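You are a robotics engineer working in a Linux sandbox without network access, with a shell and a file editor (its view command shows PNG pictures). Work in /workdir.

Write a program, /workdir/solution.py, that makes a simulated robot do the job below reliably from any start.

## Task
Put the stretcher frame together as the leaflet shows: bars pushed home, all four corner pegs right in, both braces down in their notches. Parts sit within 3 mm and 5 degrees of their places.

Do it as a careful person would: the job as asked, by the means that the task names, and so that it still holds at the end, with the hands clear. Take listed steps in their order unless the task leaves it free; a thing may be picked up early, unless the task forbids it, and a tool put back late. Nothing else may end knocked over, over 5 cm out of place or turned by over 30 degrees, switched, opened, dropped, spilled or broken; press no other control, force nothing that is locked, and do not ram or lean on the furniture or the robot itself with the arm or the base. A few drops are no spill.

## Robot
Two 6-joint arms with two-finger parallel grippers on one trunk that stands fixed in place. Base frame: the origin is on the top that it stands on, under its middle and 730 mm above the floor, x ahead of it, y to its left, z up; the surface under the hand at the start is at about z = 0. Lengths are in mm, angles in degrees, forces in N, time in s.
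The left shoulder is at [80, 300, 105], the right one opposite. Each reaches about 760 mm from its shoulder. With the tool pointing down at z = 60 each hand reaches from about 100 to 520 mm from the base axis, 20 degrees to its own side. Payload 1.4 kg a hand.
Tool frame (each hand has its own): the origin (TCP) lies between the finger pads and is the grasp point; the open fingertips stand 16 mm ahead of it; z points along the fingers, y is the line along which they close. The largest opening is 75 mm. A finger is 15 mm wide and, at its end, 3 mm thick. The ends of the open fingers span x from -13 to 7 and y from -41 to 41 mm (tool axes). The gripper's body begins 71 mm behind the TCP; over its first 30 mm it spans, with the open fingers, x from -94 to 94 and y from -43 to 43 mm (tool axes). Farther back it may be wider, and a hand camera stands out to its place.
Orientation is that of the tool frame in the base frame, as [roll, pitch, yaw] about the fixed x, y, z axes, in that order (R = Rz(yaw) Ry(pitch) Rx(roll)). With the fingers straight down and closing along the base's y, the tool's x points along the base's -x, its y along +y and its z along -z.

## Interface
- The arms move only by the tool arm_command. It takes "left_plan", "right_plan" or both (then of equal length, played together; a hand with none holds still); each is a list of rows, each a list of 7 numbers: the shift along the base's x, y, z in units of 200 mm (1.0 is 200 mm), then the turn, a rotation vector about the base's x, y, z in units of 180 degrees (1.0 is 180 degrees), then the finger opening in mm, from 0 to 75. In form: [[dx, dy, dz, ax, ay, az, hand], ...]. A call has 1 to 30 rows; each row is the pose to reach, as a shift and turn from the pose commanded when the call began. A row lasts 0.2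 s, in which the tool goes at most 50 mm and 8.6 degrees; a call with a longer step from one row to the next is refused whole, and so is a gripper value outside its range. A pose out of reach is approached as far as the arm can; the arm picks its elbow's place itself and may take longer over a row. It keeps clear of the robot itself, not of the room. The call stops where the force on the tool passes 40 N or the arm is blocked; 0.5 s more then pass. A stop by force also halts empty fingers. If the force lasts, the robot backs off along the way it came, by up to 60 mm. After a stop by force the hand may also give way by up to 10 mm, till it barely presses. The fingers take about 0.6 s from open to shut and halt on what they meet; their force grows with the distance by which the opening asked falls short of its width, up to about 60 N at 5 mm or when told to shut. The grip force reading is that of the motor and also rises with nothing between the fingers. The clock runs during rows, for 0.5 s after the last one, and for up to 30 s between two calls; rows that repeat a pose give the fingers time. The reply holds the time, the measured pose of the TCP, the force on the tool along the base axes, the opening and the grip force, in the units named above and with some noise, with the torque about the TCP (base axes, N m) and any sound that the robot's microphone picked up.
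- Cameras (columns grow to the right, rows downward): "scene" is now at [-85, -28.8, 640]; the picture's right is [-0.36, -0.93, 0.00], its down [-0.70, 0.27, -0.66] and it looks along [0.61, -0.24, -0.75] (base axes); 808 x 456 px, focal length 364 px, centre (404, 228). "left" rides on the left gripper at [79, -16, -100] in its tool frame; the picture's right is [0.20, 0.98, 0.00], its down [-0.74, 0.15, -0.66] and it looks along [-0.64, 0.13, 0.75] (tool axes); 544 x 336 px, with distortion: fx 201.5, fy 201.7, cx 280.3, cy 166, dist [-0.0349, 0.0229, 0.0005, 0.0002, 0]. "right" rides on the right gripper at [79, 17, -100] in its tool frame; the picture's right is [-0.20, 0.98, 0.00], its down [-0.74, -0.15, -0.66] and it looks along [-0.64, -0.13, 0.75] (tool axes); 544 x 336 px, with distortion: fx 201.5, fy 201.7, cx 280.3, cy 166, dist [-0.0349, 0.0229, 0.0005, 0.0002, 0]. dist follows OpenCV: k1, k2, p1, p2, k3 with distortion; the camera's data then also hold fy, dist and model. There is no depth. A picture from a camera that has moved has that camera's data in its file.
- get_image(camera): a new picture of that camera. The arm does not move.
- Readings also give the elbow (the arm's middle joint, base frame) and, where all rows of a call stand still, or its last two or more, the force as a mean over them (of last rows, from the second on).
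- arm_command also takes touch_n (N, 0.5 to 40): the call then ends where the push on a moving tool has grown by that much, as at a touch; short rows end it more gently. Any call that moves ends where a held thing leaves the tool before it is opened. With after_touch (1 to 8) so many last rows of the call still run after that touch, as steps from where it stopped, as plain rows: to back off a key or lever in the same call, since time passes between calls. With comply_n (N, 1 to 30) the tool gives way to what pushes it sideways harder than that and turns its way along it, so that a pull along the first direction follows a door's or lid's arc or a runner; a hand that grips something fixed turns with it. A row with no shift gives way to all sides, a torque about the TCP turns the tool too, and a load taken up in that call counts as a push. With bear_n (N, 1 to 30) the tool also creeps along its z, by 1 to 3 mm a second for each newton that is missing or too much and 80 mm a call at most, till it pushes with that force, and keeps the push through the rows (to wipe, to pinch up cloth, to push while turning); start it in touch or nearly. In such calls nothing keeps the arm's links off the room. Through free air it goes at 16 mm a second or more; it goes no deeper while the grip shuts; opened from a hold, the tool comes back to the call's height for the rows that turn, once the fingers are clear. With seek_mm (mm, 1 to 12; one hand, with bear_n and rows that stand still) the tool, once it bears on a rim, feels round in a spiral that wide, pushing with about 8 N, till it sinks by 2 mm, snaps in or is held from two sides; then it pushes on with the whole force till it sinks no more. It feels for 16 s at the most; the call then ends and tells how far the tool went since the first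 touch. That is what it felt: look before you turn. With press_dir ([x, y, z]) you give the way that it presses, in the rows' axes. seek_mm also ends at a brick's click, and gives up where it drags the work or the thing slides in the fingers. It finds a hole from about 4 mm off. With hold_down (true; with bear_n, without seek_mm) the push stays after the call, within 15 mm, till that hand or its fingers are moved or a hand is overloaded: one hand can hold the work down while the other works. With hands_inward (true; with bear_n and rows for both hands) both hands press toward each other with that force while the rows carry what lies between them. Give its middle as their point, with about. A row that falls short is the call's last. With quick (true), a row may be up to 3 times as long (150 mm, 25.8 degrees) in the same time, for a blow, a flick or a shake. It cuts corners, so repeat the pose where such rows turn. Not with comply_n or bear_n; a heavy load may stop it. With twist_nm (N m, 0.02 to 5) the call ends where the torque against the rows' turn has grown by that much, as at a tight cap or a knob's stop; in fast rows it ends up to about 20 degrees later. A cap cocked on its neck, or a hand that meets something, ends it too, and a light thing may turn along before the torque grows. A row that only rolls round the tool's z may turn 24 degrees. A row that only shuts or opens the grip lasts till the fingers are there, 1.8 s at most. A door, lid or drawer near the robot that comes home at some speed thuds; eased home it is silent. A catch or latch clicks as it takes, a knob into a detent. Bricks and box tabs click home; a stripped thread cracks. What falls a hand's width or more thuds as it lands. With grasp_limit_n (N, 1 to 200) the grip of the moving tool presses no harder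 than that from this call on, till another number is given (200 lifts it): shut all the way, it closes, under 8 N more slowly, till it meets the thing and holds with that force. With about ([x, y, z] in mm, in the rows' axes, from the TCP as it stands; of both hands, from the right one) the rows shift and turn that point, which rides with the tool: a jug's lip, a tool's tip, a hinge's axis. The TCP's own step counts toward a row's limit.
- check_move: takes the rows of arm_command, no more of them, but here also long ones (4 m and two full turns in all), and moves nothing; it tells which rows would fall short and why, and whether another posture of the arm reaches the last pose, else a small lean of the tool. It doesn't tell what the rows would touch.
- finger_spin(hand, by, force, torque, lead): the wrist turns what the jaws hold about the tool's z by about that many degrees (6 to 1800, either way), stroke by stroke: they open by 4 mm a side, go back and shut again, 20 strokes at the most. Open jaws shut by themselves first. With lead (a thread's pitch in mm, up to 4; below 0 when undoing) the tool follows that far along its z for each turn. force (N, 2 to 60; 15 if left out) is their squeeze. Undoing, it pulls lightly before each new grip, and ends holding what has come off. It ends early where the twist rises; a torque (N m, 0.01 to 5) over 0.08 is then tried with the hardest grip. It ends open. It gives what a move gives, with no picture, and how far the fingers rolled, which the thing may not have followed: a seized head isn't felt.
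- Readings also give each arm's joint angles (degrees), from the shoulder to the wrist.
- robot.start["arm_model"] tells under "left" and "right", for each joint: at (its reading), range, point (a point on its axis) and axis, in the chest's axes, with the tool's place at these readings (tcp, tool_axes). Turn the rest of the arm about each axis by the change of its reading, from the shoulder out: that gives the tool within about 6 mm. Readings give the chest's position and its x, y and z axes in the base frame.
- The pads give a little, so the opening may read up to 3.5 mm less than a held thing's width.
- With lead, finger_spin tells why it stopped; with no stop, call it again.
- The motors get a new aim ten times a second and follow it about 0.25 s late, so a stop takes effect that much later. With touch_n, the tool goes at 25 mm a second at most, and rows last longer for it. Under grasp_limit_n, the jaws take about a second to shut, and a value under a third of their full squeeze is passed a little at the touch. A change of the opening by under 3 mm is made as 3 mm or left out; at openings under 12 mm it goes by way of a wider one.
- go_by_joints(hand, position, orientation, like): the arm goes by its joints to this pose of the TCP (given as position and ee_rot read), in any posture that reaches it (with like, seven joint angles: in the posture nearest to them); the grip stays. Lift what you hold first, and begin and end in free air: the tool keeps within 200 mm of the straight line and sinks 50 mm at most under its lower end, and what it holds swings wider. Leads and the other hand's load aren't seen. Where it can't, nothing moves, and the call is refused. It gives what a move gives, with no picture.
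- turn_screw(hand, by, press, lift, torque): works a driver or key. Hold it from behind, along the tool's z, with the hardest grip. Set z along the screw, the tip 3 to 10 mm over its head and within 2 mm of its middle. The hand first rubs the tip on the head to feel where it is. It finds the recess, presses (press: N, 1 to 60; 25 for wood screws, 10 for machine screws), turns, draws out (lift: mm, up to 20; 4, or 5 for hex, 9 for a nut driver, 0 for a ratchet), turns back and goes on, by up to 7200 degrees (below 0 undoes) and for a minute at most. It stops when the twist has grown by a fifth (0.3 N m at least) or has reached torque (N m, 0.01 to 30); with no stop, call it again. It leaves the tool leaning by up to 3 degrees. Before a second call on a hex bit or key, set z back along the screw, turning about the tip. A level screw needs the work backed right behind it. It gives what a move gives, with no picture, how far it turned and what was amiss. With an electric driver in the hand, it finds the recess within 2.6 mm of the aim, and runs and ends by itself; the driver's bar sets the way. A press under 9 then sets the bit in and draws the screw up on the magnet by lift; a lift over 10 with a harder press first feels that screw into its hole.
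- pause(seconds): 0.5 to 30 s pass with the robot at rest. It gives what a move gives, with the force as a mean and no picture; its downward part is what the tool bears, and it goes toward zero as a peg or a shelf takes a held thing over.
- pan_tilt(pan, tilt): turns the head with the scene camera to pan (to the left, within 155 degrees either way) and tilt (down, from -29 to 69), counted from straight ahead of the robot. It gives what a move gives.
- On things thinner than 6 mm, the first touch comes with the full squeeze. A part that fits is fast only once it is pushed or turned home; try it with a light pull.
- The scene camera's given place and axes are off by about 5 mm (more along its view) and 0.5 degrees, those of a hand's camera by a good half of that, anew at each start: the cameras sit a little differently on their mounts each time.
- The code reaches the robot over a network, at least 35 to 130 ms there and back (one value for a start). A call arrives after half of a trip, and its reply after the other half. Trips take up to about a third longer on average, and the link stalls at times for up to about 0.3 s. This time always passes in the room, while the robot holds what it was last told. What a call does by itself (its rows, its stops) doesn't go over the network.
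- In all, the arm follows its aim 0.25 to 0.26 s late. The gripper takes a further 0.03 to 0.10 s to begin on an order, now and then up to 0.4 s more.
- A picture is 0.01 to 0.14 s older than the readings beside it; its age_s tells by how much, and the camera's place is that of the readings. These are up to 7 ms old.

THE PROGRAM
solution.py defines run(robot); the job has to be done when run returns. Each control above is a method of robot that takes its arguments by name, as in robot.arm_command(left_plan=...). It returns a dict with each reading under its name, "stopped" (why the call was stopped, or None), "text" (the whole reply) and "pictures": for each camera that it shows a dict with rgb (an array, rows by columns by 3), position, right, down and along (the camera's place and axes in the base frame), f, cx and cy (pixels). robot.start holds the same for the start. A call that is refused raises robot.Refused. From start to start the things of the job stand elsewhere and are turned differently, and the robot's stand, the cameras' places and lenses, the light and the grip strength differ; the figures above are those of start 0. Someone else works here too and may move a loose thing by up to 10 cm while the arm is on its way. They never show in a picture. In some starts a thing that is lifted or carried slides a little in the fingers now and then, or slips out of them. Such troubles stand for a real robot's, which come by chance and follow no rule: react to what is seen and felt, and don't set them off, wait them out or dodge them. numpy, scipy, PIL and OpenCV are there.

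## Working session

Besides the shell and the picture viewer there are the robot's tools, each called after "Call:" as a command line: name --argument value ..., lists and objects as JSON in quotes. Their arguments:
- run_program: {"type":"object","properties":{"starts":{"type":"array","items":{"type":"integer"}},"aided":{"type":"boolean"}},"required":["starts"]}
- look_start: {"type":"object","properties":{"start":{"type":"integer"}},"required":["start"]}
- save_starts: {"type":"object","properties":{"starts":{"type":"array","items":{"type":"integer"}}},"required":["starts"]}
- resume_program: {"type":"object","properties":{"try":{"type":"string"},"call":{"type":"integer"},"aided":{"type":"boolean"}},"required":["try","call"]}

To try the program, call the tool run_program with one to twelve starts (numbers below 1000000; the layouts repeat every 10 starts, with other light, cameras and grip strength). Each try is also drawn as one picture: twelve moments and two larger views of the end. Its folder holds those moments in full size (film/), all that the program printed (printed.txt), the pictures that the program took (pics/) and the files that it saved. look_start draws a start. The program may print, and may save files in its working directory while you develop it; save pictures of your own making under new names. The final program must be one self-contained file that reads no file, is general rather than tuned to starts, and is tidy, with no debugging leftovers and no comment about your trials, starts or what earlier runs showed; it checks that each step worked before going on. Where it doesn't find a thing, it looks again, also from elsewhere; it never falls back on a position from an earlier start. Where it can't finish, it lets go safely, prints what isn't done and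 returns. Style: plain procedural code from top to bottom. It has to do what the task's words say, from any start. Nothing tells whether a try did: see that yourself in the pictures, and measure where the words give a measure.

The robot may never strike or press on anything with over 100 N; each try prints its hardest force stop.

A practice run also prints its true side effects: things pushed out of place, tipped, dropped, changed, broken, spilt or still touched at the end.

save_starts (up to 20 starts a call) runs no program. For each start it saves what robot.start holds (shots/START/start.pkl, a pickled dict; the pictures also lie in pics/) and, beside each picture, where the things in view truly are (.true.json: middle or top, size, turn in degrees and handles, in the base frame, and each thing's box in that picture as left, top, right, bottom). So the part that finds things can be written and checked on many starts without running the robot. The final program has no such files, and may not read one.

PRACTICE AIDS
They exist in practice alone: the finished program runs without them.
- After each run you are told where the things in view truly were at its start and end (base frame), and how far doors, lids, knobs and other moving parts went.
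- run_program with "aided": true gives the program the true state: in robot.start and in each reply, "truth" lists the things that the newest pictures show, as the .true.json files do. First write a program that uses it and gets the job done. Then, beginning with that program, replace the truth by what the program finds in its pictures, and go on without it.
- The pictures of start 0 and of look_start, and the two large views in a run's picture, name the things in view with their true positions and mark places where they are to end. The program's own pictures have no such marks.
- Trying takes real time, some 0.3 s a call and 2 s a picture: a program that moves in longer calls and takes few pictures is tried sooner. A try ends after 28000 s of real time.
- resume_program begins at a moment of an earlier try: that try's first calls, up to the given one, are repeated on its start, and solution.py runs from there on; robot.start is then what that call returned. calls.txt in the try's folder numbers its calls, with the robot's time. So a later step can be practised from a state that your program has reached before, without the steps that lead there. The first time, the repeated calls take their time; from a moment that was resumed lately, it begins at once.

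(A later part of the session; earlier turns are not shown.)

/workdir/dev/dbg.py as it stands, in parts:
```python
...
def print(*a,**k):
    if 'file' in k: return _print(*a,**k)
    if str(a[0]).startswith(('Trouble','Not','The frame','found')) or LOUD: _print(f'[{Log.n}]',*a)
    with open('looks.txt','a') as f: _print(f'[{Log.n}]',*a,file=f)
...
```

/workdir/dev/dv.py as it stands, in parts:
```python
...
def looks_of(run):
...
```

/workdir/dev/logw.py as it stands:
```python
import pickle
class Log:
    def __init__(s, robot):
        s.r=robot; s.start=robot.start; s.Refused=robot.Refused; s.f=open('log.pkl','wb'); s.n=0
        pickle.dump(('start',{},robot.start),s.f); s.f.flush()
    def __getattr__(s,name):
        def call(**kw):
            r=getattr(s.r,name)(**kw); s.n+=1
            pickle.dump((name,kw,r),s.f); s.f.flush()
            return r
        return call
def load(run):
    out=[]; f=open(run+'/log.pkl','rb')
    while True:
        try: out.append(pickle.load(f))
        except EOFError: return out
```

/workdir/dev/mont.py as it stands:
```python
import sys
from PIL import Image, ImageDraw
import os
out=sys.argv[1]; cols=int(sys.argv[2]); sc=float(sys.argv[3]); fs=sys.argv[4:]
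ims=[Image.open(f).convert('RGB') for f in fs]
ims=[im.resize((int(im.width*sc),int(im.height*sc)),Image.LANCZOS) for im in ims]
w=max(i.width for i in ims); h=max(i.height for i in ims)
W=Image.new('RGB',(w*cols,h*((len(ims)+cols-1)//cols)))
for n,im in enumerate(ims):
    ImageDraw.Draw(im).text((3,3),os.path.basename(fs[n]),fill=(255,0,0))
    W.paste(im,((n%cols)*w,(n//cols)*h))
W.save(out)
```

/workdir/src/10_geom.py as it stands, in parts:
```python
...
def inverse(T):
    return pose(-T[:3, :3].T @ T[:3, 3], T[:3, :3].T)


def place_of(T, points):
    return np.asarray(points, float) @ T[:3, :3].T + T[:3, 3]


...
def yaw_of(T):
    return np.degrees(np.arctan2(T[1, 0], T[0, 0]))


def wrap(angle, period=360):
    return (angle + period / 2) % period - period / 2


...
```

View /workdir/tmp/m.jpg

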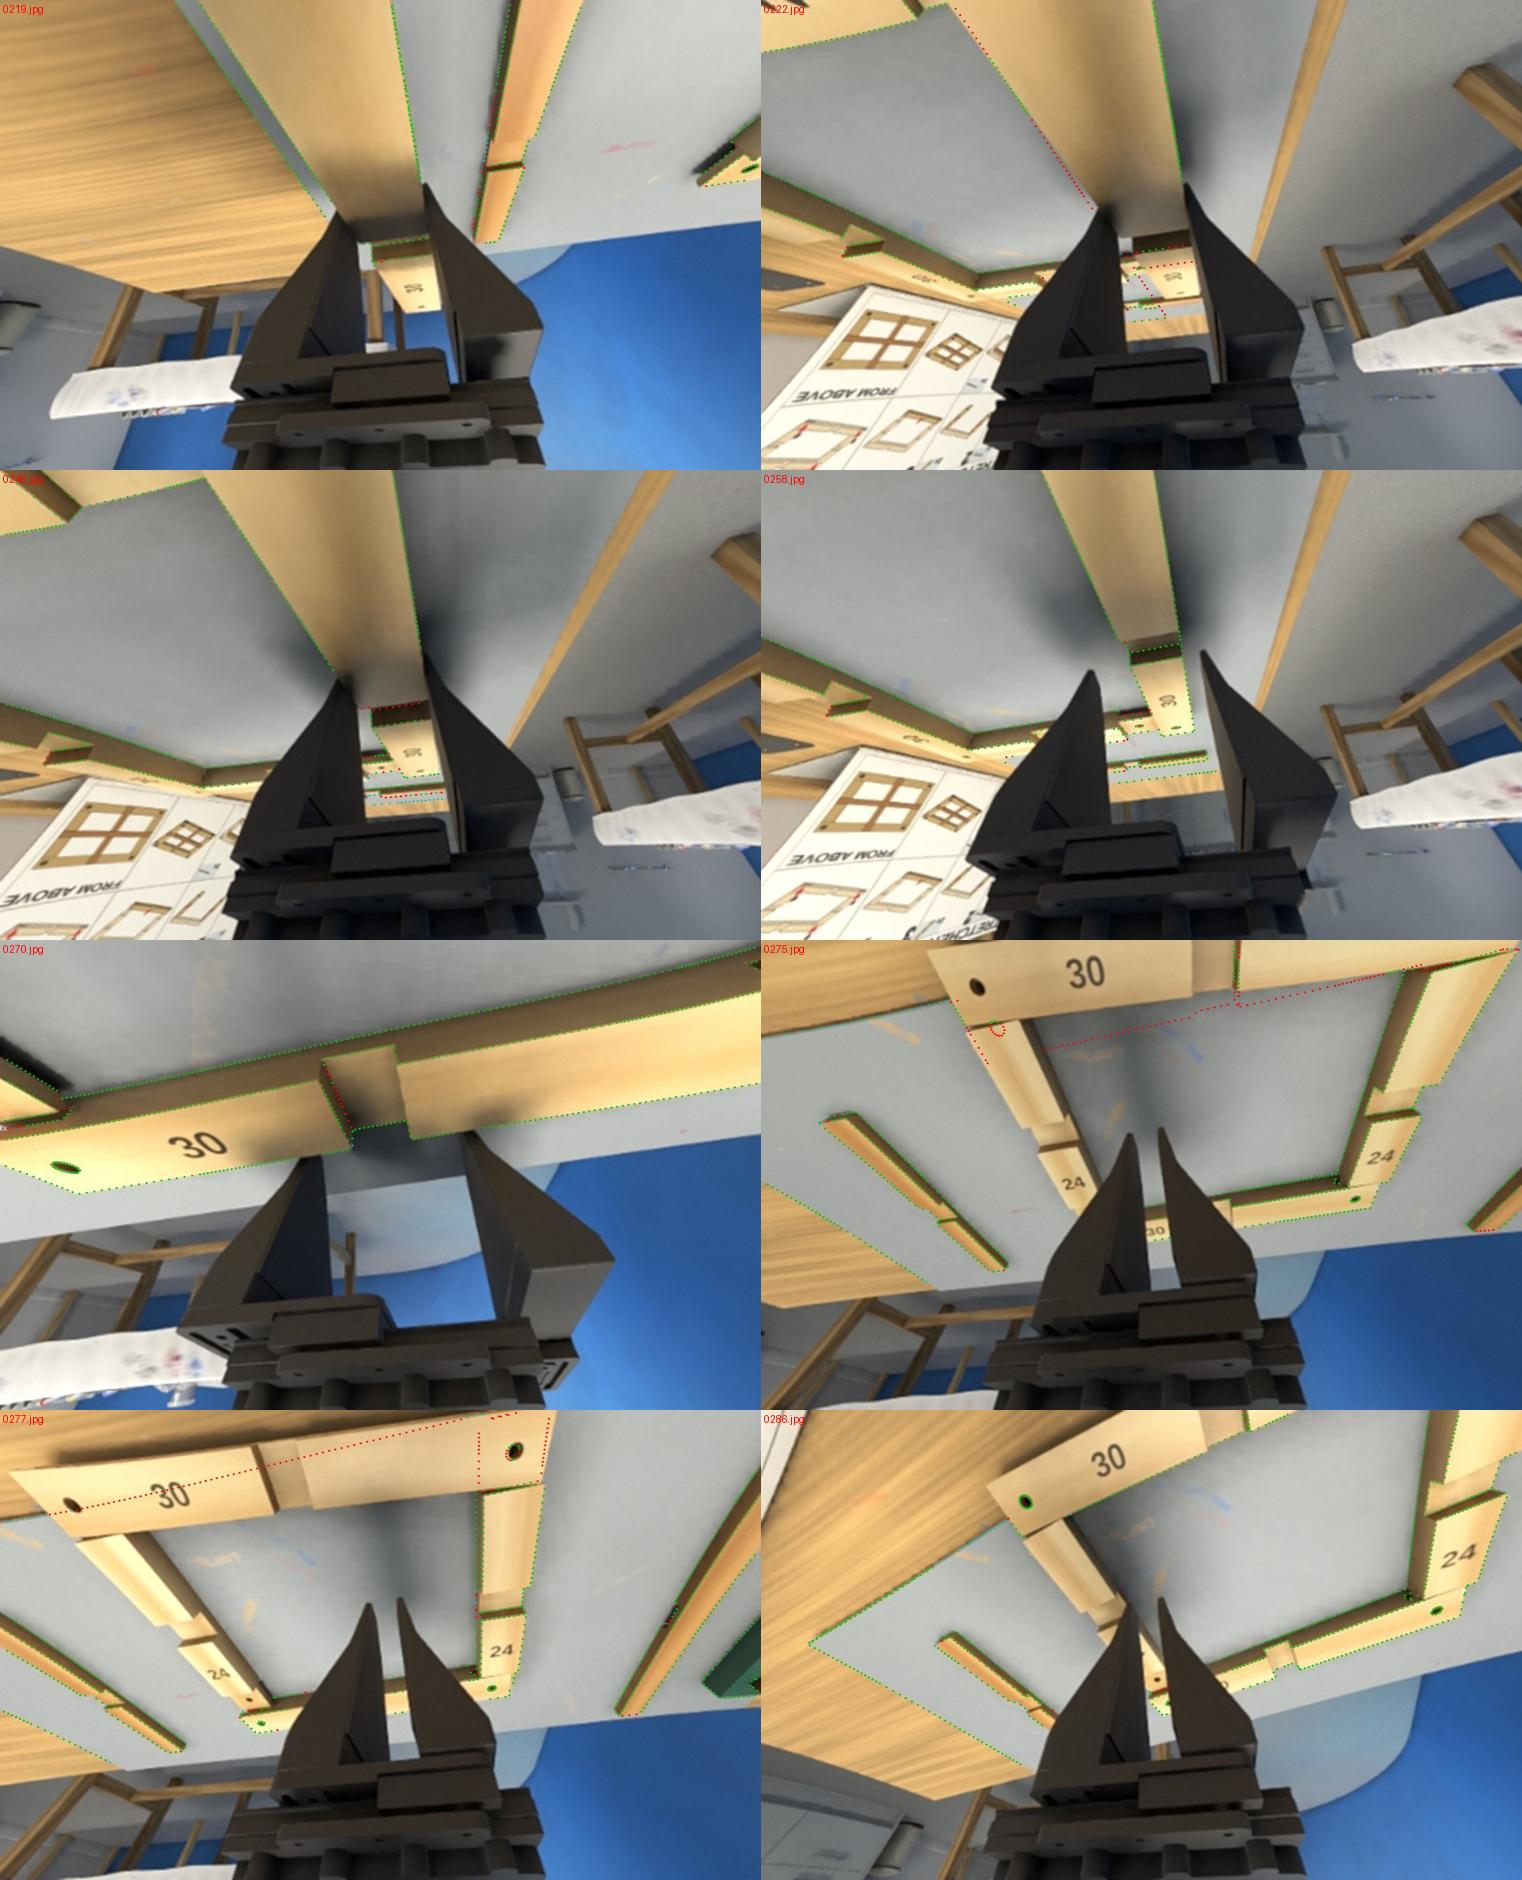

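```bash
cd /workdir && cat > dev/t30.py <<'E'
import sys; sys.path.insert(0,'/workdir/dev')
from dv import *
D=looks_of(sys.argv[1]); a,b=int(sys.argv[2]),int(sys.argv[3])
for n in sorted(D):
    if a<=n<=b:
        P={p['name']:p for p in D[n][3]}
        if 'A' not in P: continue
        A=P['A']['pose']; out=[]
        for k in ('S0','S1','B'):
            if k in P:
                o=inverse(A)@P[k]['pose']
                if k=='B': out.append(f"B {o[:3,3]} yaw {wrap(yaw_of(o),180):.2f} sd {np.sqrt(np.diag(P[k]['spread']))[:2]}")
                else:
                    e=place_of(o,[(-102,0,0),(102,0,0)]); e=e[np.argsort(e[:,1])]; out.append(f"{k} near {e[0,:2]} far {e[1,:2]}")
        print(n,'A',A[:2,3],round(yaw_of(A),2),*out)
E
python3 dev/t30.py runs/025_start45 197 277; grep -n "" runs/025_start45/calls.txt | sed -n 268,276p | cut -c1-200
```

```text
197 A [ 282.17 -295.13] -89.54 S0 near [-132.39    0.03] far [-132.48  204.03] S1 near [133.36  -0.41] far [133.54 203.59] B [377.74 153.69  -0.  ] yaw -89.08 sd [0.22 0.21]
199 A [ 282.1  -295.09] -89.54 S0 near [-131.93   -0.04] far [-132.27  203.96] S1 near [133.42  -0.26] far [133.79 203.74] B [377.71 153.74  -0.  ] yaw -89.11 sd [0.23 0.22]
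201 A [ 282.1  -295.09] -89.54 S0 near [-131.93   -0.04] far [-132.27  203.96] S1 near [133.36  -0.24] far [133.57 203.76] B [377.67 153.69  -0.  ] yaw -89.11 sd [0.24 0.13]
208 A [ 282.1  -295.09] -89.54 S0 near [-131.93   -0.04] far [-132.27  203.96] S1 near [133.34  -0.18] far [133.38 203.82] B [377.63 153.65  -0.  ] yaw -89.11 sd [0.26 0.13]
211 A [ 282.1  -295.09] -89.54 S0 near [-131.93   -0.04] far [-132.27  203.96] S1 near [133.3   -0.09] far [133.17 203.91] B [377.62 153.61  -0.  ] yaw -89.12 sd [0.27 0.12]
213 A [ 282.1  -295.09] -89.54 S0 near [-131.93   -0.04] far [-132.27  203.96] S1 near [133.26  -0.01] far [132.94 203.99] B [377.65 153.56  -0.  ] yaw -89.13 sd [0.27 0.13]
215 A [ 282.1  -295.09] -89.54 S0 near [-131.93   -0.04] far [-132.27  203.96] S1 near [133.24  -0.  ] far [132.86 204.  ] B [377.8  153.55  -0.  ] yaw -89.11 sd [0.28 0.14]
217 A [ 282.1  -295.09] -89.54 S0 near [-131.93   -0.04] far [-132.27  203.96] S1 near [133.23   0.01] far [132.78 204.01] B [378.69 153.58   0.02] yaw -88.77 sd [0.21 0.12]
219 A [ 282.1  -295.09] -89.54 S0 near [-131.93   -0.04] far [-132.27  203.96] S1 near [133.09   0.09] far [132.6  204.09] B [376.93 152.32  44.17] yaw -88.74 sd [0.21 0.14]
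222 A [ 282.08 -295.  ] -89.54 S0 near [-131.86   -0.02] far [-132.12  203.98] S1 near [133.31   0.07] far [132.82 204.07] B [ -8.21 246.11  48.92] yaw 0.22 sd [0.13 0.36]
229 A [ 282.08 -294.99] -89.53 S0 near [-131.92   -0.01] far [-132.12  203.99] S1 near [133.39   0.09] far [132.89 204.08] B [ -0.04 246.81  23.05] yaw 0.02 sd [0.17 0.27]
233 A [ 282.06 -295.07] -89.48 S0 near [-132.15    0.13] far [-132.    204.13] S1 near [133.28   0.04] far [132.98 204.04] B [  3.54 243.77   0.66] yaw -0.14 sd [0.13 0.67]
240 A [ 282.03 -295.12] -89.46 S0 near [-132.3     0.21] far [-131.88  204.21] S1 near [133.19   0.05] far [133.04 204.05] B [  1.37 245.17   3.45] yaw 0.05 sd [0.11 0.23]
246 A [ 282.04 -295.17] -89.44 S0 near [-132.4     0.26] far [-131.86  204.26] S1 near [133.12  -0.05] far [133.07 203.95] B [ -1.54 242.19   2.87] yaw 0.07 sd [0.12 0.22]
253 A [ 282.03 -295.22] -89.39 S0 near [-132.53    0.43] far [-131.77  204.43] S1 near [133.03  -0.18] far [133.23 203.82] B [  2.19 242.46   2.25] yaw -0.30 sd [0.12 0.22]
258 A [ 282.05 -295.11] -89.41 S0 near [-132.41    0.35] far [-131.72  204.35] S1 near [133.26  -0.21] far [133.38 203.79] B [  3.99 242.66   0.  ] yaw -0.31 sd [0.67 0.7 ]
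260 A [ 282.05 -295.11] -89.41 S0 near [-132.41    0.35] far [-131.72  204.35] S1 near [133.28  -0.05] far [133.32 203.95] B [  4.18 242.46   0.  ] yaw -0.35 sd [0.52 0.46]
266 A [ 282.05 -295.11] -89.41 S0 near [-132.41    0.35] far [-131.72  204.35] S1 near [133.19  -0.06] far [133.28 203.94] B [  4.25 242.43   0.  ] yaw -0.32 sd [0.45 0.36]
268 A [ 282.05 -295.11] -89.41 S0 near [-132.41    0.35] far [-131.72  204.35] S1 near [133.14  -0.06] far [133.28 203.94] B [  4.25 242.39   0.  ] yaw -0.30 sd [0.42 0.3 ]
270 A [ 282.05 -295.11] -89.41 S0 near [-132.41    0.35] far [-131.72  204.35] S1 near [133.12  -0.05] far [133.3  203.95] B [  4.24 242.36   0.  ] yaw -0.29 sd [0.4  0.26]
275 A [ 277.91 -295.47] -89.09 S0 near [-133.79    4.92] far [-131.72  208.91] S1 near [132.82   3.35] far [134.13 207.35] B [  6.44 214.     0.  ] yaw 1.76 sd [0.54 0.76]
277 A [ 277.91 -295.47] -89.09 S0 near [-133.5     4.42] far [-131.66  208.41] S1 near [132.82   3.35] far [134.13 207.35] B [  6.44 214.54   0.  ] yaw 2.16 sd [0.34 0.45]
268:268 393.4 s get_image
269:269 395.5 s arm_command
270:270 395.6 s get_image
271:271 401.2 s arm_command
272:272 403.4 s arm_command
273:273 405.8 s arm_command
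274:274 408.8 s arm_command
275:275 408.8 s get_image
276:276 412.2 s arm_command
```

```bash
cd /workdir && ls runs/025_start45/ov | sed -n 95,125p | tr '\n' ' '; ls runs/025_start45/pics | sed -n 150,185p | tr '\n' ' '; python3 dev/mont.py tmp/m.jpg 2 0.7 runs/025_start45/ov/{0304,0343,0360,0370}.jpg
```

```text
0325.jpg 0332.jpg 0338.jpg 0343.jpg 0345.jpg 0350.jpg 0360.jpg 0370.jpg 0375.jpg 0385.jpg 0395.jpg 0400.jpg 0410.jpg 0420.jpg 0425.jpg 0435.jpg 0445.jpg 0450.jpg 0460.jpg 0470.jpg 0475.jpg 0485.jpg 0495.jpg 0500.jpg 0510.jpg 0520.jpg 0525.jpg 0535.jpg 0545.jpg 0550.jpg 0560.jpg 268_right.png 275_right.json 275_right.png 282_right.json 282_right.png 289_right.json 289_right.png 295_right.json 295_right.png 297_right.json 297_right.png 303_right.json 303_right.png 305_right.json 305_right.png 307_right.json 307_right.png 313_right.json 313_right.png 315_right.json 315_right.png 318_scene.json 318_scene.png 320_scene.json 320_scene.png 322_right.json 322_right.png 324_right.json 324_right.png 326_right.json 326_right.png 328_right.json 328_right.png 330_right.json 330_right.png 333_right.json 
```

View /workdir/tmp/m.jpg

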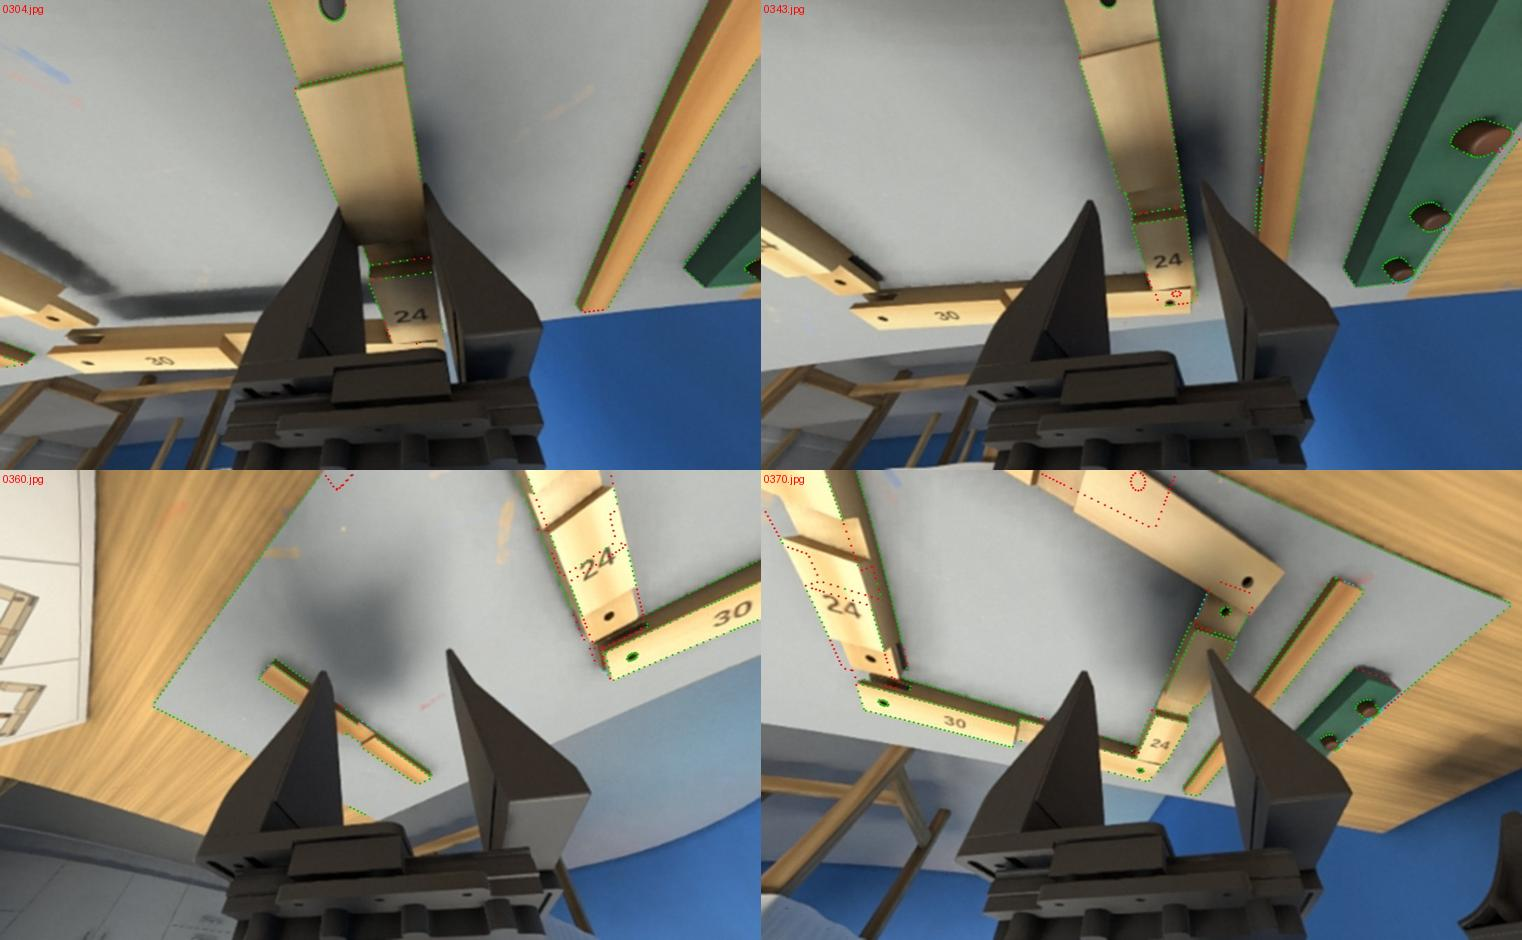

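```bash
cd /workdir && cat > dev/t31.py <<'E'
import sys,re,glob,collections
for run in sorted(glob.glob(sys.argv[1])):
    L=collections.defaultdict(list)
    for l in open(run+'/looks.txt'):
        m=re.match(r'\s+\[(\d+)\] look \[.*?\] (.*)',l)
        if m: L[int(m[1])].append({a:(float(b),float(c)) for a,b,c in re.findall(r'(\w+):(\d+)/([\d.]+)',m[2])})
    out=[]
    for n,t in L.items():
        if len(t)==4:
            out.append(f"{n}:"+','.join(f'{k} {v[0]:.0f}/{v[1]}' for k,v in t[2].items() if v[1]<=.6 and v[0]>15 and k!='bd'))
    print(run,len(L),' | '.join(out)[:900])
E
python3 dev/t31.py 'runs/025_*'
```

```text
runs/025_start45 96 66:S0 126/0.2 | 275:S1 132/0.4 | 277:A 143/0.5,S1 130/0.5 | 284:S1 87/0.5 | 286:S1 94/0.6 | 288:S1 202/0.3 | 292:S1 125/0.6 | 295:S1 112/0.4 | 297:S1 92/0.5 | 304:B 111/0.2,S1 80/0.2
runs/025_start49 169 
runs/025_start50 173 
runs/025_start51 176 16:S0 163/0.0 | 31:A 66/0.6 | 33:A 50/0.5 | 41:A 90/0.6
runs/025_start53 207 16:S0 177/0.0
runs/025_start54 198 
runs/025_start55 207 
runs/025_start56 262 91:A 86/0.5 | 93:A 86/0.5 | 100:A 78/0.6
runs/025_start57 175 
runs/025_start58 181 
runs/025_start59 179 23:S0 169/0.1
runs/025_start65 173 171:sb 108/0.2
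```

```bash
cd /workdir && for s in 53 54 56; do echo == $s; grep -v " look " runs/025_start$s/looks.txt | awk '/STEP the short brace/{f=1} f' | cut -c1-260; done
```

```text
== 53
[461] STEP the short brace isn't down
[465] frame A [ 260.4 -302.7  -90. ] S0 [0.06, 0.12, -0.16] S1 [-0.14, -0.47, -0.08] B [0.2, 0.08, -0.09]
[465] gaps [0.4 0.  0.3 0.4] [ 0.1  0.2 -0.1  0. ] 0.2
[484] hover 1 [-0.6  0.2 -0.6 -0.6 -0.5 -0.6]
[488] short brace True [-0.7 -0.2 -0.1 -0.7  0.3  0.9] frame moved [ 0.3  1.  -0.2] 4.2(1) 0.1(0)
[495] frame A [ 261.7 -301.7  -89.9] S0 [-0.26, -0.27, -0.14] S1 [-0.42, -1.07, -0.02] B [0.72, -0.36, -0.09] sb [-0.63, -0.59, -0.18]
[495] front [-0.3 -0.3 -0.1 -0.3 -0.2 -1.2] lap -0.29
[497] frame A [ 261.5 -301.8  -89.9] S0 [-0.09, -0.16, -0.02] S1 [-0.2, -0.79, 0.02] B [0.63, 0.16, -0.14] sb [-0.7, -0.48, -0.2]
[497] side [-0.6 -0.1 -0.1 -0.6 -0.2 -0.8] lap -0.56
[497] STEP the long brace isn't down
[501] frame A [ 261.6 -301.8  -89.9] S0 [-0.05, -0.11, -0.11] S1 [-0.3, -1.03, -0.04] B [0.52, -0.03, -0.13] sb [-0.95, -0.41, -0.22]
[501] gaps [0.1 0.2 1.  0.6] [-0.   0.3 -0.3 -0. ] 0.5
[523] hover 1 [ 0.9  0.4 -2.7  0.8 -0.4  1.1]
[527] long brace False [-4.6 -0.4  4.4 -4.7  1.7 12.2] frame moved [-0.3  0.2 -0.1] 7.2(1) 7.6(-4)
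[532] hover -1 [ 0.6 -1.1 -0.1  0.6  0.9  3.2]
[536] long brace False [-6.2  2.4 10.5 -6.2  2.4 14.9] frame moved [-0.5 -0.4  0.2] 9.3(-1) 10.7(-7)
[543] hover 1 [ 1.  -0.4 -2.3  1.   0.4  1.8]
[547] long brace False [-5.2 -0.5  9.7 -5.3 -0.4 15.6] frame moved [ 0.   0.3 -0.1] 10.0(1) 12.3(-5)
[552] hover -1 [ 1.3 -1.2 -0.2  1.3 -0.7  1.3]
[556] long brace False [-4.9  4.  11.2 -4.9  0.9 13.1] frame moved [ 0.2 -0.1  0. ] 8.0(1) 10.0(-6)
[581] Trouble: the long brace doesn't go down
[590] STEP the long brace isn't down
[594] frame A [ 261.7 -302.2  -90. ] S0 [0.29, -0.01, -0.14] S1 [-0.23, -1.22, -0.09] B [0.66, -0.1, -0.16] sb [0.83, -0.38, -0.05]
[594] gaps [0.2 0.4 1.1 0.7] [ 0.3 -0.  -0.2 -0.2] 0.7
[613] hover -1 [-0.3 -0.5 -0.9 -0.3  0.1 -2.3]
[628] long brace True [ 0.6  0.2 -0.7  0.6  1.  -0.9] frame moved [-2.3 -0.1  0. ] 3.8(0) 4.0(-7) 4.1(-5) 4.1(-3) 4.0(-2) 4.2(-1) 4.0(1) 3.5(4) 4.3(3) 3.5(2) 3.9(0) 0.5(-3) -1.2(1)
[635] frame A [ 261.4 -300.2  -89.9] S0 [0.47, 0.01, -0.02] S1 [-0.11, -1.17, -0.04] B [0.12, 0.55, -0.15] sb [0.53, 0.19, 0.0] lb [-0.44, 0.74, -0.12]
[635] front [-0.2  0.5  0.  -0.2  0.6 -0.6] lap 0.35
[637] frame A [ 261.3 -300.2  -89.9] S0 [0.54, -0.11, 0.02] S1 [-0.01, -1.04, 0.0] B [0.07, 0.79, -0.12] sb [0.69, 0.3, 0.01] lb [-0.52, 0.82, -0.14]
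[637] side [-0.2  0.6 -0.1 -0.2  0.5 -0.5] lap 0.43
[638] The frame is together.
== 54
[485] STEP the short brace isn't down
[489] frame A [ 256.7 -301.1  -89.2] S0 [0.07, -0.1, -0.13] S1 [-0.31, -0.72, -0.09] B [0.33, 0.09, -0.16]
[489] gaps [0.1 0.  0.6 0.6] [ 0.1  0.4 -0.3  0. ] 0.3
[516] hover 1 [-0.4  1.3  0.4 -0.4  1.6  1. ]
[520] short brace True [ 2.6  0.4 -0.3  2.6  0.8  1.2] frame moved [ 2.3  1.3 -0.1] 4.6(3) 0.7(3)
[527] frame A [ 257.5 -299.1  -89.5] S0 [0.19, -0.1, -0.06] S1 [0.03, -1.38, -0.0] B [0.25, 0.36, -0.05] sb [3.17, -0.36, 0.16]
[527] front [ 3.1 -0.6 -0.5  3.1  0.2 -0.3] lap 3.06
[529] frame A [ 256.9 -299.3  -89.3] S0 [1.14, -0.17, -0.11] S1 [0.27, -1.25, -0.12] B [0.63, 1.09, -0.27] sb [3.46, -0.36, 0.01]
[529] side [ 2.7 -0.4  0.2  2.7  0.3 -0.4] lap 2.75
[529] Trouble: the short brace isn't down
[538] STEP the short brace isn't down
[542] frame A [ 257.1 -299.5  -89.4] S0 [0.14, -0.0, -0.05] S1 [-0.27, -1.32, -0.0] B [0.26, 0.31, -0.12] sb [2.86, -0.13, 0.06]
[542] gaps [0.1 0.2 1.3 1.1] [ 0.1  0.4 -0.3  0.3] 0.3
[570] frame A [ 257.1 -299.4  -89.3] S0 [-0.15, -0.21, -0.15] S1 [0.09, -0.41, -0.01] B [0.32, -0.02, -0.09] sb [2.77, -0.32, 0.04]
[570] gaps [ 0.1 -0.2  0.4  0.1] [-0.1  0.3  0.1 -0.3] 0.3
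[588] hover 1 [-0.   1.  -0.3 -0.   0.5 -1.4]
[592] short brace True [ 1.6  0.  -0.5  1.6  1.1  0.6] frame moved [ 1.3  0.8 -0.3] 4.2(2) 0.0(2)
[599] frame A [ 257.4 -298.1  -89.4] S0 [0.0, -0.23, -0.14] S1 [0.03, -1.49, -0.04] B [0.87, 0.08, -0.17] sb [2.1, -0.61, -0.12]
[599] front [ 2.1 -0.4 -0.   2.1  0.  -0.9] lap 2.08
[601] frame A [ 257.  -298.3  -89.3] S0 [0.64, -0.13, -0.11] S1 [0.3, -1.18, -0.09] B [0.92, 0.73, -0.35] sb [2.25, -0.4, -0.21]
[601] side [ 1.8 -0.   0.3  1.8  0.2 -0.7] lap 1.77
[601] STEP the long brace isn't down
[605] frame A [ 257.3 -298.5  -89.3] S0 [0.1, 0.04, -0.15] S1 [-0.18, -1.35, -0.07] B [0.79, 0.11, -0.27] sb [1.47, -0.31, -0.06]
[605] gaps [0.3 0.6 1.2 0.7] [ 0.1  0.6 -0.2 -0.3] 0.8
[620] frame A [ 257.2 -298.4  -89.3] S0 [-0.11, -0.21, -0.16] S1 [-0.18, -0.72, -0.12] B [0.73, 0.01, -0.16] sb [1.61, -0.65, -0.12]
[620] gaps [0.1 0.2 0.5 0.2] [-0.1  0.5 -0.2 -0.2] 0.7
[639] hover -1 [ 0.3 -0.5 -0.8  0.3 -0.2 -0.3]
[650] long brace True [ 1.1  0.2 -1.2  1.1  0.2 -2.3] frame moved [ 8.1 -0.6  0.1] 3.4(-0) 3.7(-7) 3.6(-4) 3.7(-3) 3.5(-2) 3.6(-0) 3.8(3) 0.4(7) -1.7(1)
[657] frame A [ 257.2 -307.   -89. ] S0 [0.15, 1.25, -0.16] S1 [-0.15, -0.03, 0.05] B [-0.01, -0.23, -0.25] sb [-0.57, -0.88, -0.1] lb [0.3, 0.05, -0.11]
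[657] front [-0.6  0.2 -0.1 -0.6 -0.1 -0.5] lap -0.57
[659] frame A [ 257.  -307.   -89.1] S0 [0.15, 0.98, 0.01] S1 [0.06, 0.18, 0.1] B [-0.21, 0.25, -0.24] sb [-0.11, -0.57, -0.04] lb [0.11, 0.2, -0.1]
[659] side [-0.5  0.3 -0.1 -0.5 -0.1 -0.4] lap -0.22
[660] The frame is together.
== 56
[636] STEP the short brace isn't down
[640] frame A [ 252.  -312.4  -89.7] S0 [-0.13, 0.63, 0.1] S1 [-0.12, 0.06, 0.23] B [-1.04, -0.08, -0.04]
[640] gaps [ 0.5 -0.2  0.3  0.6] [-0.1  0.1 -0.1 -0.1] -1.0
[668] hover 1 [-0.   0.6 -1.2 -0.   0.4 -0.8]
[672] short brace True [ 1.6 -0.6 -0.8  1.6  0.5  1.6] frame moved [ 1.4  2.7 -0.2] 4.3(2) 0.1(2)
[679] frame A [ 252.8 -309.2  -89.6] S0 [-0.1, 0.25, -0.02] S1 [-0.3, -1.08, -0.09] B [0.17, -0.27, -0.1] sb [1.67, -0.13, 0.19]
[679] front [ 1.9 -0.5 -0.2  1.9  0.4 -0.5] lap 1.87
[681] frame A [ 252.4 -309.3  -89.7] S0 [0.25, 0.3, -0.01] S1 [0.12, -0.78, 0.03] B [0.14, 0.19, -0.02] sb [1.8, 0.06, 0.2]
[681] side [ 1.6 -0.3  0.3  1.6  0.6 -0.6] lap 1.61
[681] STEP the long brace isn't down
[685] frame A [ 252.8 -309.   -89.6] S0 [-0.26, -0.14, -0.03] S1 [-0.29, -1.25, 0.0] B [0.52, -0.36, -0.06] sb [1.34, -0.4, 0.12]
[685] gaps [-0.1  0.3  1.3  0.7] [-0.3  0.  -0.3 -0.2] 0.5
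[711] frame A [ 252.8 -308.7  -89.7] S0 [-0.39, -0.29, -0.08] S1 [-0.27, -0.3, -0.04] B [0.57, -0.5, -0.03] sb [1.4, -0.54, 0.05]
[711] gaps [-0.2  0.1  0.2 -0.2] [-0.4 -0.  -0.3 -0.3] 0.6
[739] hover 1 [-0.2 -0.4 -1.3 -0.2  0.2 -0.6]
[754] long brace False [ 2.4 -0.3  8.1  2.3  1.9  0.8] frame moved [-0.4  0.6 -0.3] 3.8(-2) 3.3(-8) 3.8(-7) 3.8(-5) 3.6(-4) 3.7(-2) 3.7(-0) 3.1(5) 3.4(4) 3.5(3) 3.4(1) 3.6(0) 2.7(-4)
[761] hover -1 [-0.2  0.1 -1.1 -0.2 -0.2 -0.8]
[776] long brace False [3.6 2.  7.6 3.5 0.9 1.3] frame moved [-0.2 -0.2  0.5] 4.2(-0) 4.7(-7) 4.8(-4) 3.8(-4) 3.8(-2) 4.2(-1) 4.0(1) 3.5(6) 3.7(4) 3.8(3) 3.8(1) 3.4(-3) 3.6(-5)
[781] hover 1 [-1.5  0.8 -0.2 -1.5  0.2 -1.1]
[796] long brace False [3.3 2.4 7.5 3.2 1.8 1.4] frame moved [0.4 1.  0.2] 3.9(-1) 3.6(-7) 4.0(-7) 3.6(-4) 3.9(-2) 3.7(-1) 3.8(0) 3.4(5) 3.7(4) 3.8(2) 3.8(1) 3.7(0) 3.1(-4)
[801] hover -1 [-0.3  0.4 -1.4 -0.3  0.8 -1. ]
[816] long brace False [5.8 2.8 7.2 5.8 1.9 1.8] frame moved [-0.1 -0.1 -0.1] 4.9(0) 4.7(-6) 5.0(-5) 4.4(-3) 4.3(-2) 4.3(-0) 4.2(1) 3.7(5) 4.0(4) 3.9(2) 4.0(1) 3.7(-3) 3.8(-6)
[844] Trouble: the long brace doesn't go down
[853] STEP the long brace isn't down
[857] frame A [ 252.8 -308.5  -89.8] S0 [-0.17, 0.81, 0.09] S1 [0.66, -1.03, 0.1] B [0.16, 0.66, -0.05] sb [0.58, -0.43, 0.01]
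[857] gaps [0.6 1.1 1.2 0.7] [-0.2  0.9  0.7 -0.1] 0.2
[877] frame A [ 252.9 -308.3  -89.7] S0 [-0.33, 0.55, 0.09] S1 [0.62, -0.89, -0.07] B [0.35, 0.45, -0.01] sb [0.7, -0.76, 0.04]
[877] gaps [0.4 1.1 0.8 0.7] [-0.3  0.8  0.6 -0.2] 0.4
[896] hover 1 [-0.1 -0.  -0.6 -0.1  0.  -1.4]
[911] long brace False [10.5  0.6  7.4 10.5  1.2  4.1] frame moved [ 0.9 -0.5  0. ] 5.5(1) 4.9(-6) 6.7(-2) 5.5(-1) 5.4(1) 5.7(2) 6.0(3) 6.0(5) 5.8(4) 5.6(0) 5.5(-3) 5.1(-5) 4.9(-8)
[916] hover -1 [-0.1  0.6 -1.4 -0.1 -0.6 -0.2]
[928] long brace True [ 0.  -0.  -1.2  0.   0.4  0.8] frame moved [ 3.7 -1.6 -0. ] 5.7(-2) 5.5(-8) 5.9(-3) 4.6(-3) 4.8(-1) 4.6(0) 4.7(2) 5.2(3) 1.9(3) 0.2(1)
[935] frame A [ 253.2 -304.4  -89.7] S0 [1.53, 0.26, -0.04] S1 [1.35, -1.22, -0.04] B [-0.06, 0.96, 0.03] sb [1.71, 0.38, 0.27] lb [0.17, 1.27, -0.13]
[935] front [ 0.5  0.  -0.1  0.5 -0.4 -0.2] lap 0.28
[937] frame A [ 252.9 -304.5  -89.8] S0 [1.69, 0.27, 0.0] S1 [1.55, -0.8, 0.11] B [-0.09, 1.38, 0.09] sb [1.45, 0.38, 0.17] lb [-0.24, 1.65, -0.08]
[937] side [ 0.1  0.2 -0.2  0.1 -0.1 -0.2] lap -0.16
[938] The frame is together.
```

```bash
cd /workdir && awk -F'[][]' '$2>=501 && $2<=560' runs/025_start53/looks.txt | cut -c1-180; python3 dev/mont.py tmp/m.jpg 2 0.7 runs/025_start53/ov/{0523,0527,0536,0547,0613,0628}.jpg
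```

```text
  [501] look [-1.1 -0.5  0.5  0.1  0.1  0.1] bd:50/1.0 B:93/1.0 A:89/1.0 S0:147/1.0 S1:105/1.0 sb:52/1.0 p1:21/1.0 p2:36/1.0
[501] frame A [ 261.6 -301.8  -89.9] S0 [-0.05, -0.11, -0.11] S1 [-0.3, -1.03, -0.04] B [0.52, -0.03, -0.13] sb [-0.95, -0.41, -0.22]
[501] gaps [0.1 0.2 1.  0.6] [-0.   0.3 -0.3 -0. ] 0.5
  [503] look [-0.4  0.1  1.3  0.2 -0.3 -0.1] bd:56/1.0 B:90/1.0 A:22/1.0 S0:180/1.0 lb:187/1.0 sb:64/1.0 h:99/0.7 p1:16/1.0
  [506] look [ 0.5 -0.3  0.   0.  -0.3  0.1] bd:55/1.0 B:100/1.0 S0:166/1.0 lb:195/1.0 sb:36/0.9 h:110/0.6 p1:19/1.0
  [508] look [-1.4 -0.1  0.3 -0.1  0.2  0. ] bd:54/1.0 B:95/1.0 S0:161/1.0 lb:195/1.0 sb:32/0.9 h:117/0.9 p1:17/1.0
  [510] look [-0.1 -0.4 -0.2 -0.  -0.1  0. ] bd:49/1.0 B:91/1.0 S0:157/1.0 lb:195/1.0 sb:26/0.9 h:108/0.8 p1:21/1.0
  [512] look [ 0.1  0.3  0.1  0.1  0.1 -0. ] bd:50/1.0 B:100/1.0 S0:155/1.0 lb:122/1.0 sb:23/0.9 h:118/0.8 p1:25/1.0
  [514] look [-0.2  0.5 -1.   0.1 -0.  -0.1] bd:57/1.0 B:104/1.0 A:18/1.0 S0:182/1.0 lb:117/1.0 sb:57/0.9 h:110/0.8 p1:22/1.0
  [516] look [ 1.9  1.2 -0.1 -0.  -0.2  0.2] bd:62/1.0 B:160/1.0 A:141/1.0 lb:119/0.9 sb:101/1.0
  [518] look [ 0.4 -0.2  1.   0.1  0.   0. ] bd:65/1.0 B:150/1.0 A:147/1.0 S0:14/1.0 lb:118/1.0 S1:13/1.0 sb:110/1.0 p3:13/1.0
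  [523] look [ 0.4 -0.3 -0.9 -0.1  0.1 -0. ] bd:39/1.0 B:147/1.0 A:128/1.0 S0:18/1.0 lb:117/1.0 sb:104/1.0 p3:15/1.0
[523] hover 1 [ 0.9  0.4 -2.7  0.8 -0.4  1.1]
  [527] look [-0.2  0.9  0.1  0.   0.2  0.2] bd:62/1.0 B:167/1.0 A:157/1.0 S0:15/1.0 lb:118/1.0 sb:114/0.9
[527] long brace False [-4.6 -0.4  4.4 -4.7  1.7 12.2] frame moved [-0.3  0.2 -0.1] 7.2(1) 7.6(-4)
  [530] look [-0.3  0.3 -0.4 -0.  -0.   0.1] bd:59/1.0 B:143/1.0 A:154/1.0 S0:13/1.0 lb:115/1.0 sb:72/1.0
  [532] look [ 0.2 -0.1  0.8 -0.1  0.1  0.1] bd:60/1.0 B:144/1.0 A:168/1.0 S0:49/1.0 lb:114/1.0 sb:72/1.0
[532] hover -1 [ 0.6 -1.1 -0.1  0.6  0.9  3.2]
  [536] look [ 0.1 -0.3  0.8 -0.3 -0.   0.1] bd:64/1.0 B:152/1.0 A:155/1.0 S0:66/0.9 lb:115/1.0 sb:78/1.0
[536] long brace False [-6.2  2.4 10.5 -6.2  2.4 14.9] frame moved [-0.5 -0.4  0.2] 9.3(-1) 10.7(-7)
  [539] look [ 1.2  0.3 -0.  -0.2 -0.2  0.3] bd:66/1.0 B:151/1.0 A:140/1.0 S0:50/0.9 lb:117/1.0 sb:105/1.0 p3:18/1.0
  [541] look [-0.2  0.8 -0.   0.   0.2  0.1] bd:64/1.0 B:149/1.0 A:136/1.0 S0:52/0.9 lb:113/1.0 sb:103/1.0 p3:21/1.0
  [543] look [ 0.2 -0.1  0.1 -0.   0.1  0. ] bd:64/1.0 B:150/1.0 A:137/1.0 S0:54/0.9 lb:114/1.0 sb:107/1.0 p3:18/1.0
[543] hover 1 [ 1.  -0.4 -2.3  1.   0.4  1.8]
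  [547] look [-0.7  0.1 -0.2  0.   0.  -0.1] bd:67/1.0 B:161/1.0 A:166/1.0 S0:68/0.9 lb:114/1.0 sb:97/1.0 p3:17/1.0
[547] long brace False [-5.2 -0.5  9.7 -5.3 -0.4 15.6] frame moved [ 0.   0.3 -0.1] 10.0(1) 12.3(-5)
  [550] look [-0.   0.1 -0.7 -0.1 -0.   0.1] bd:61/1.0 B:142/1.0 A:152/1.0 S0:69/0.9 lb:112/1.0 sb:68/1.0
  [552] look [-0.  -0.3 -0.2  0.  -0.  -0. ] bd:60/1.0 B:145/1.0 A:154/1.0 S0:71/1.0 lb:112/1.0 sb:68/1.0
[552] hover -1 [ 1.3 -1.2 -0.2  1.3 -0.7  1.3]
  [556] look [ 0.3 -0.9  1.3  0.1 -0.  -0.2] bd:66/1.0 B:152/1.0 A:171/0.9 S0:88/1.0 lb:112/1.0 sb:76/1.0 p3:14/1.0
[556] long brace False [-4.9  4.  11.2 -4.9  0.9 13.1] frame moved [ 0.2 -0.1  0. ] 8.0(1) 10.0(-6)
  [559] look [-0.4 -0.6 -0.9 -0.1  0.1 -0. ] bd:71/1.0 B:145/1.0 A:145/1.0 S0:56/1.0 lb:113/1.0 sb:81/1.0 p3:22/1.0
```

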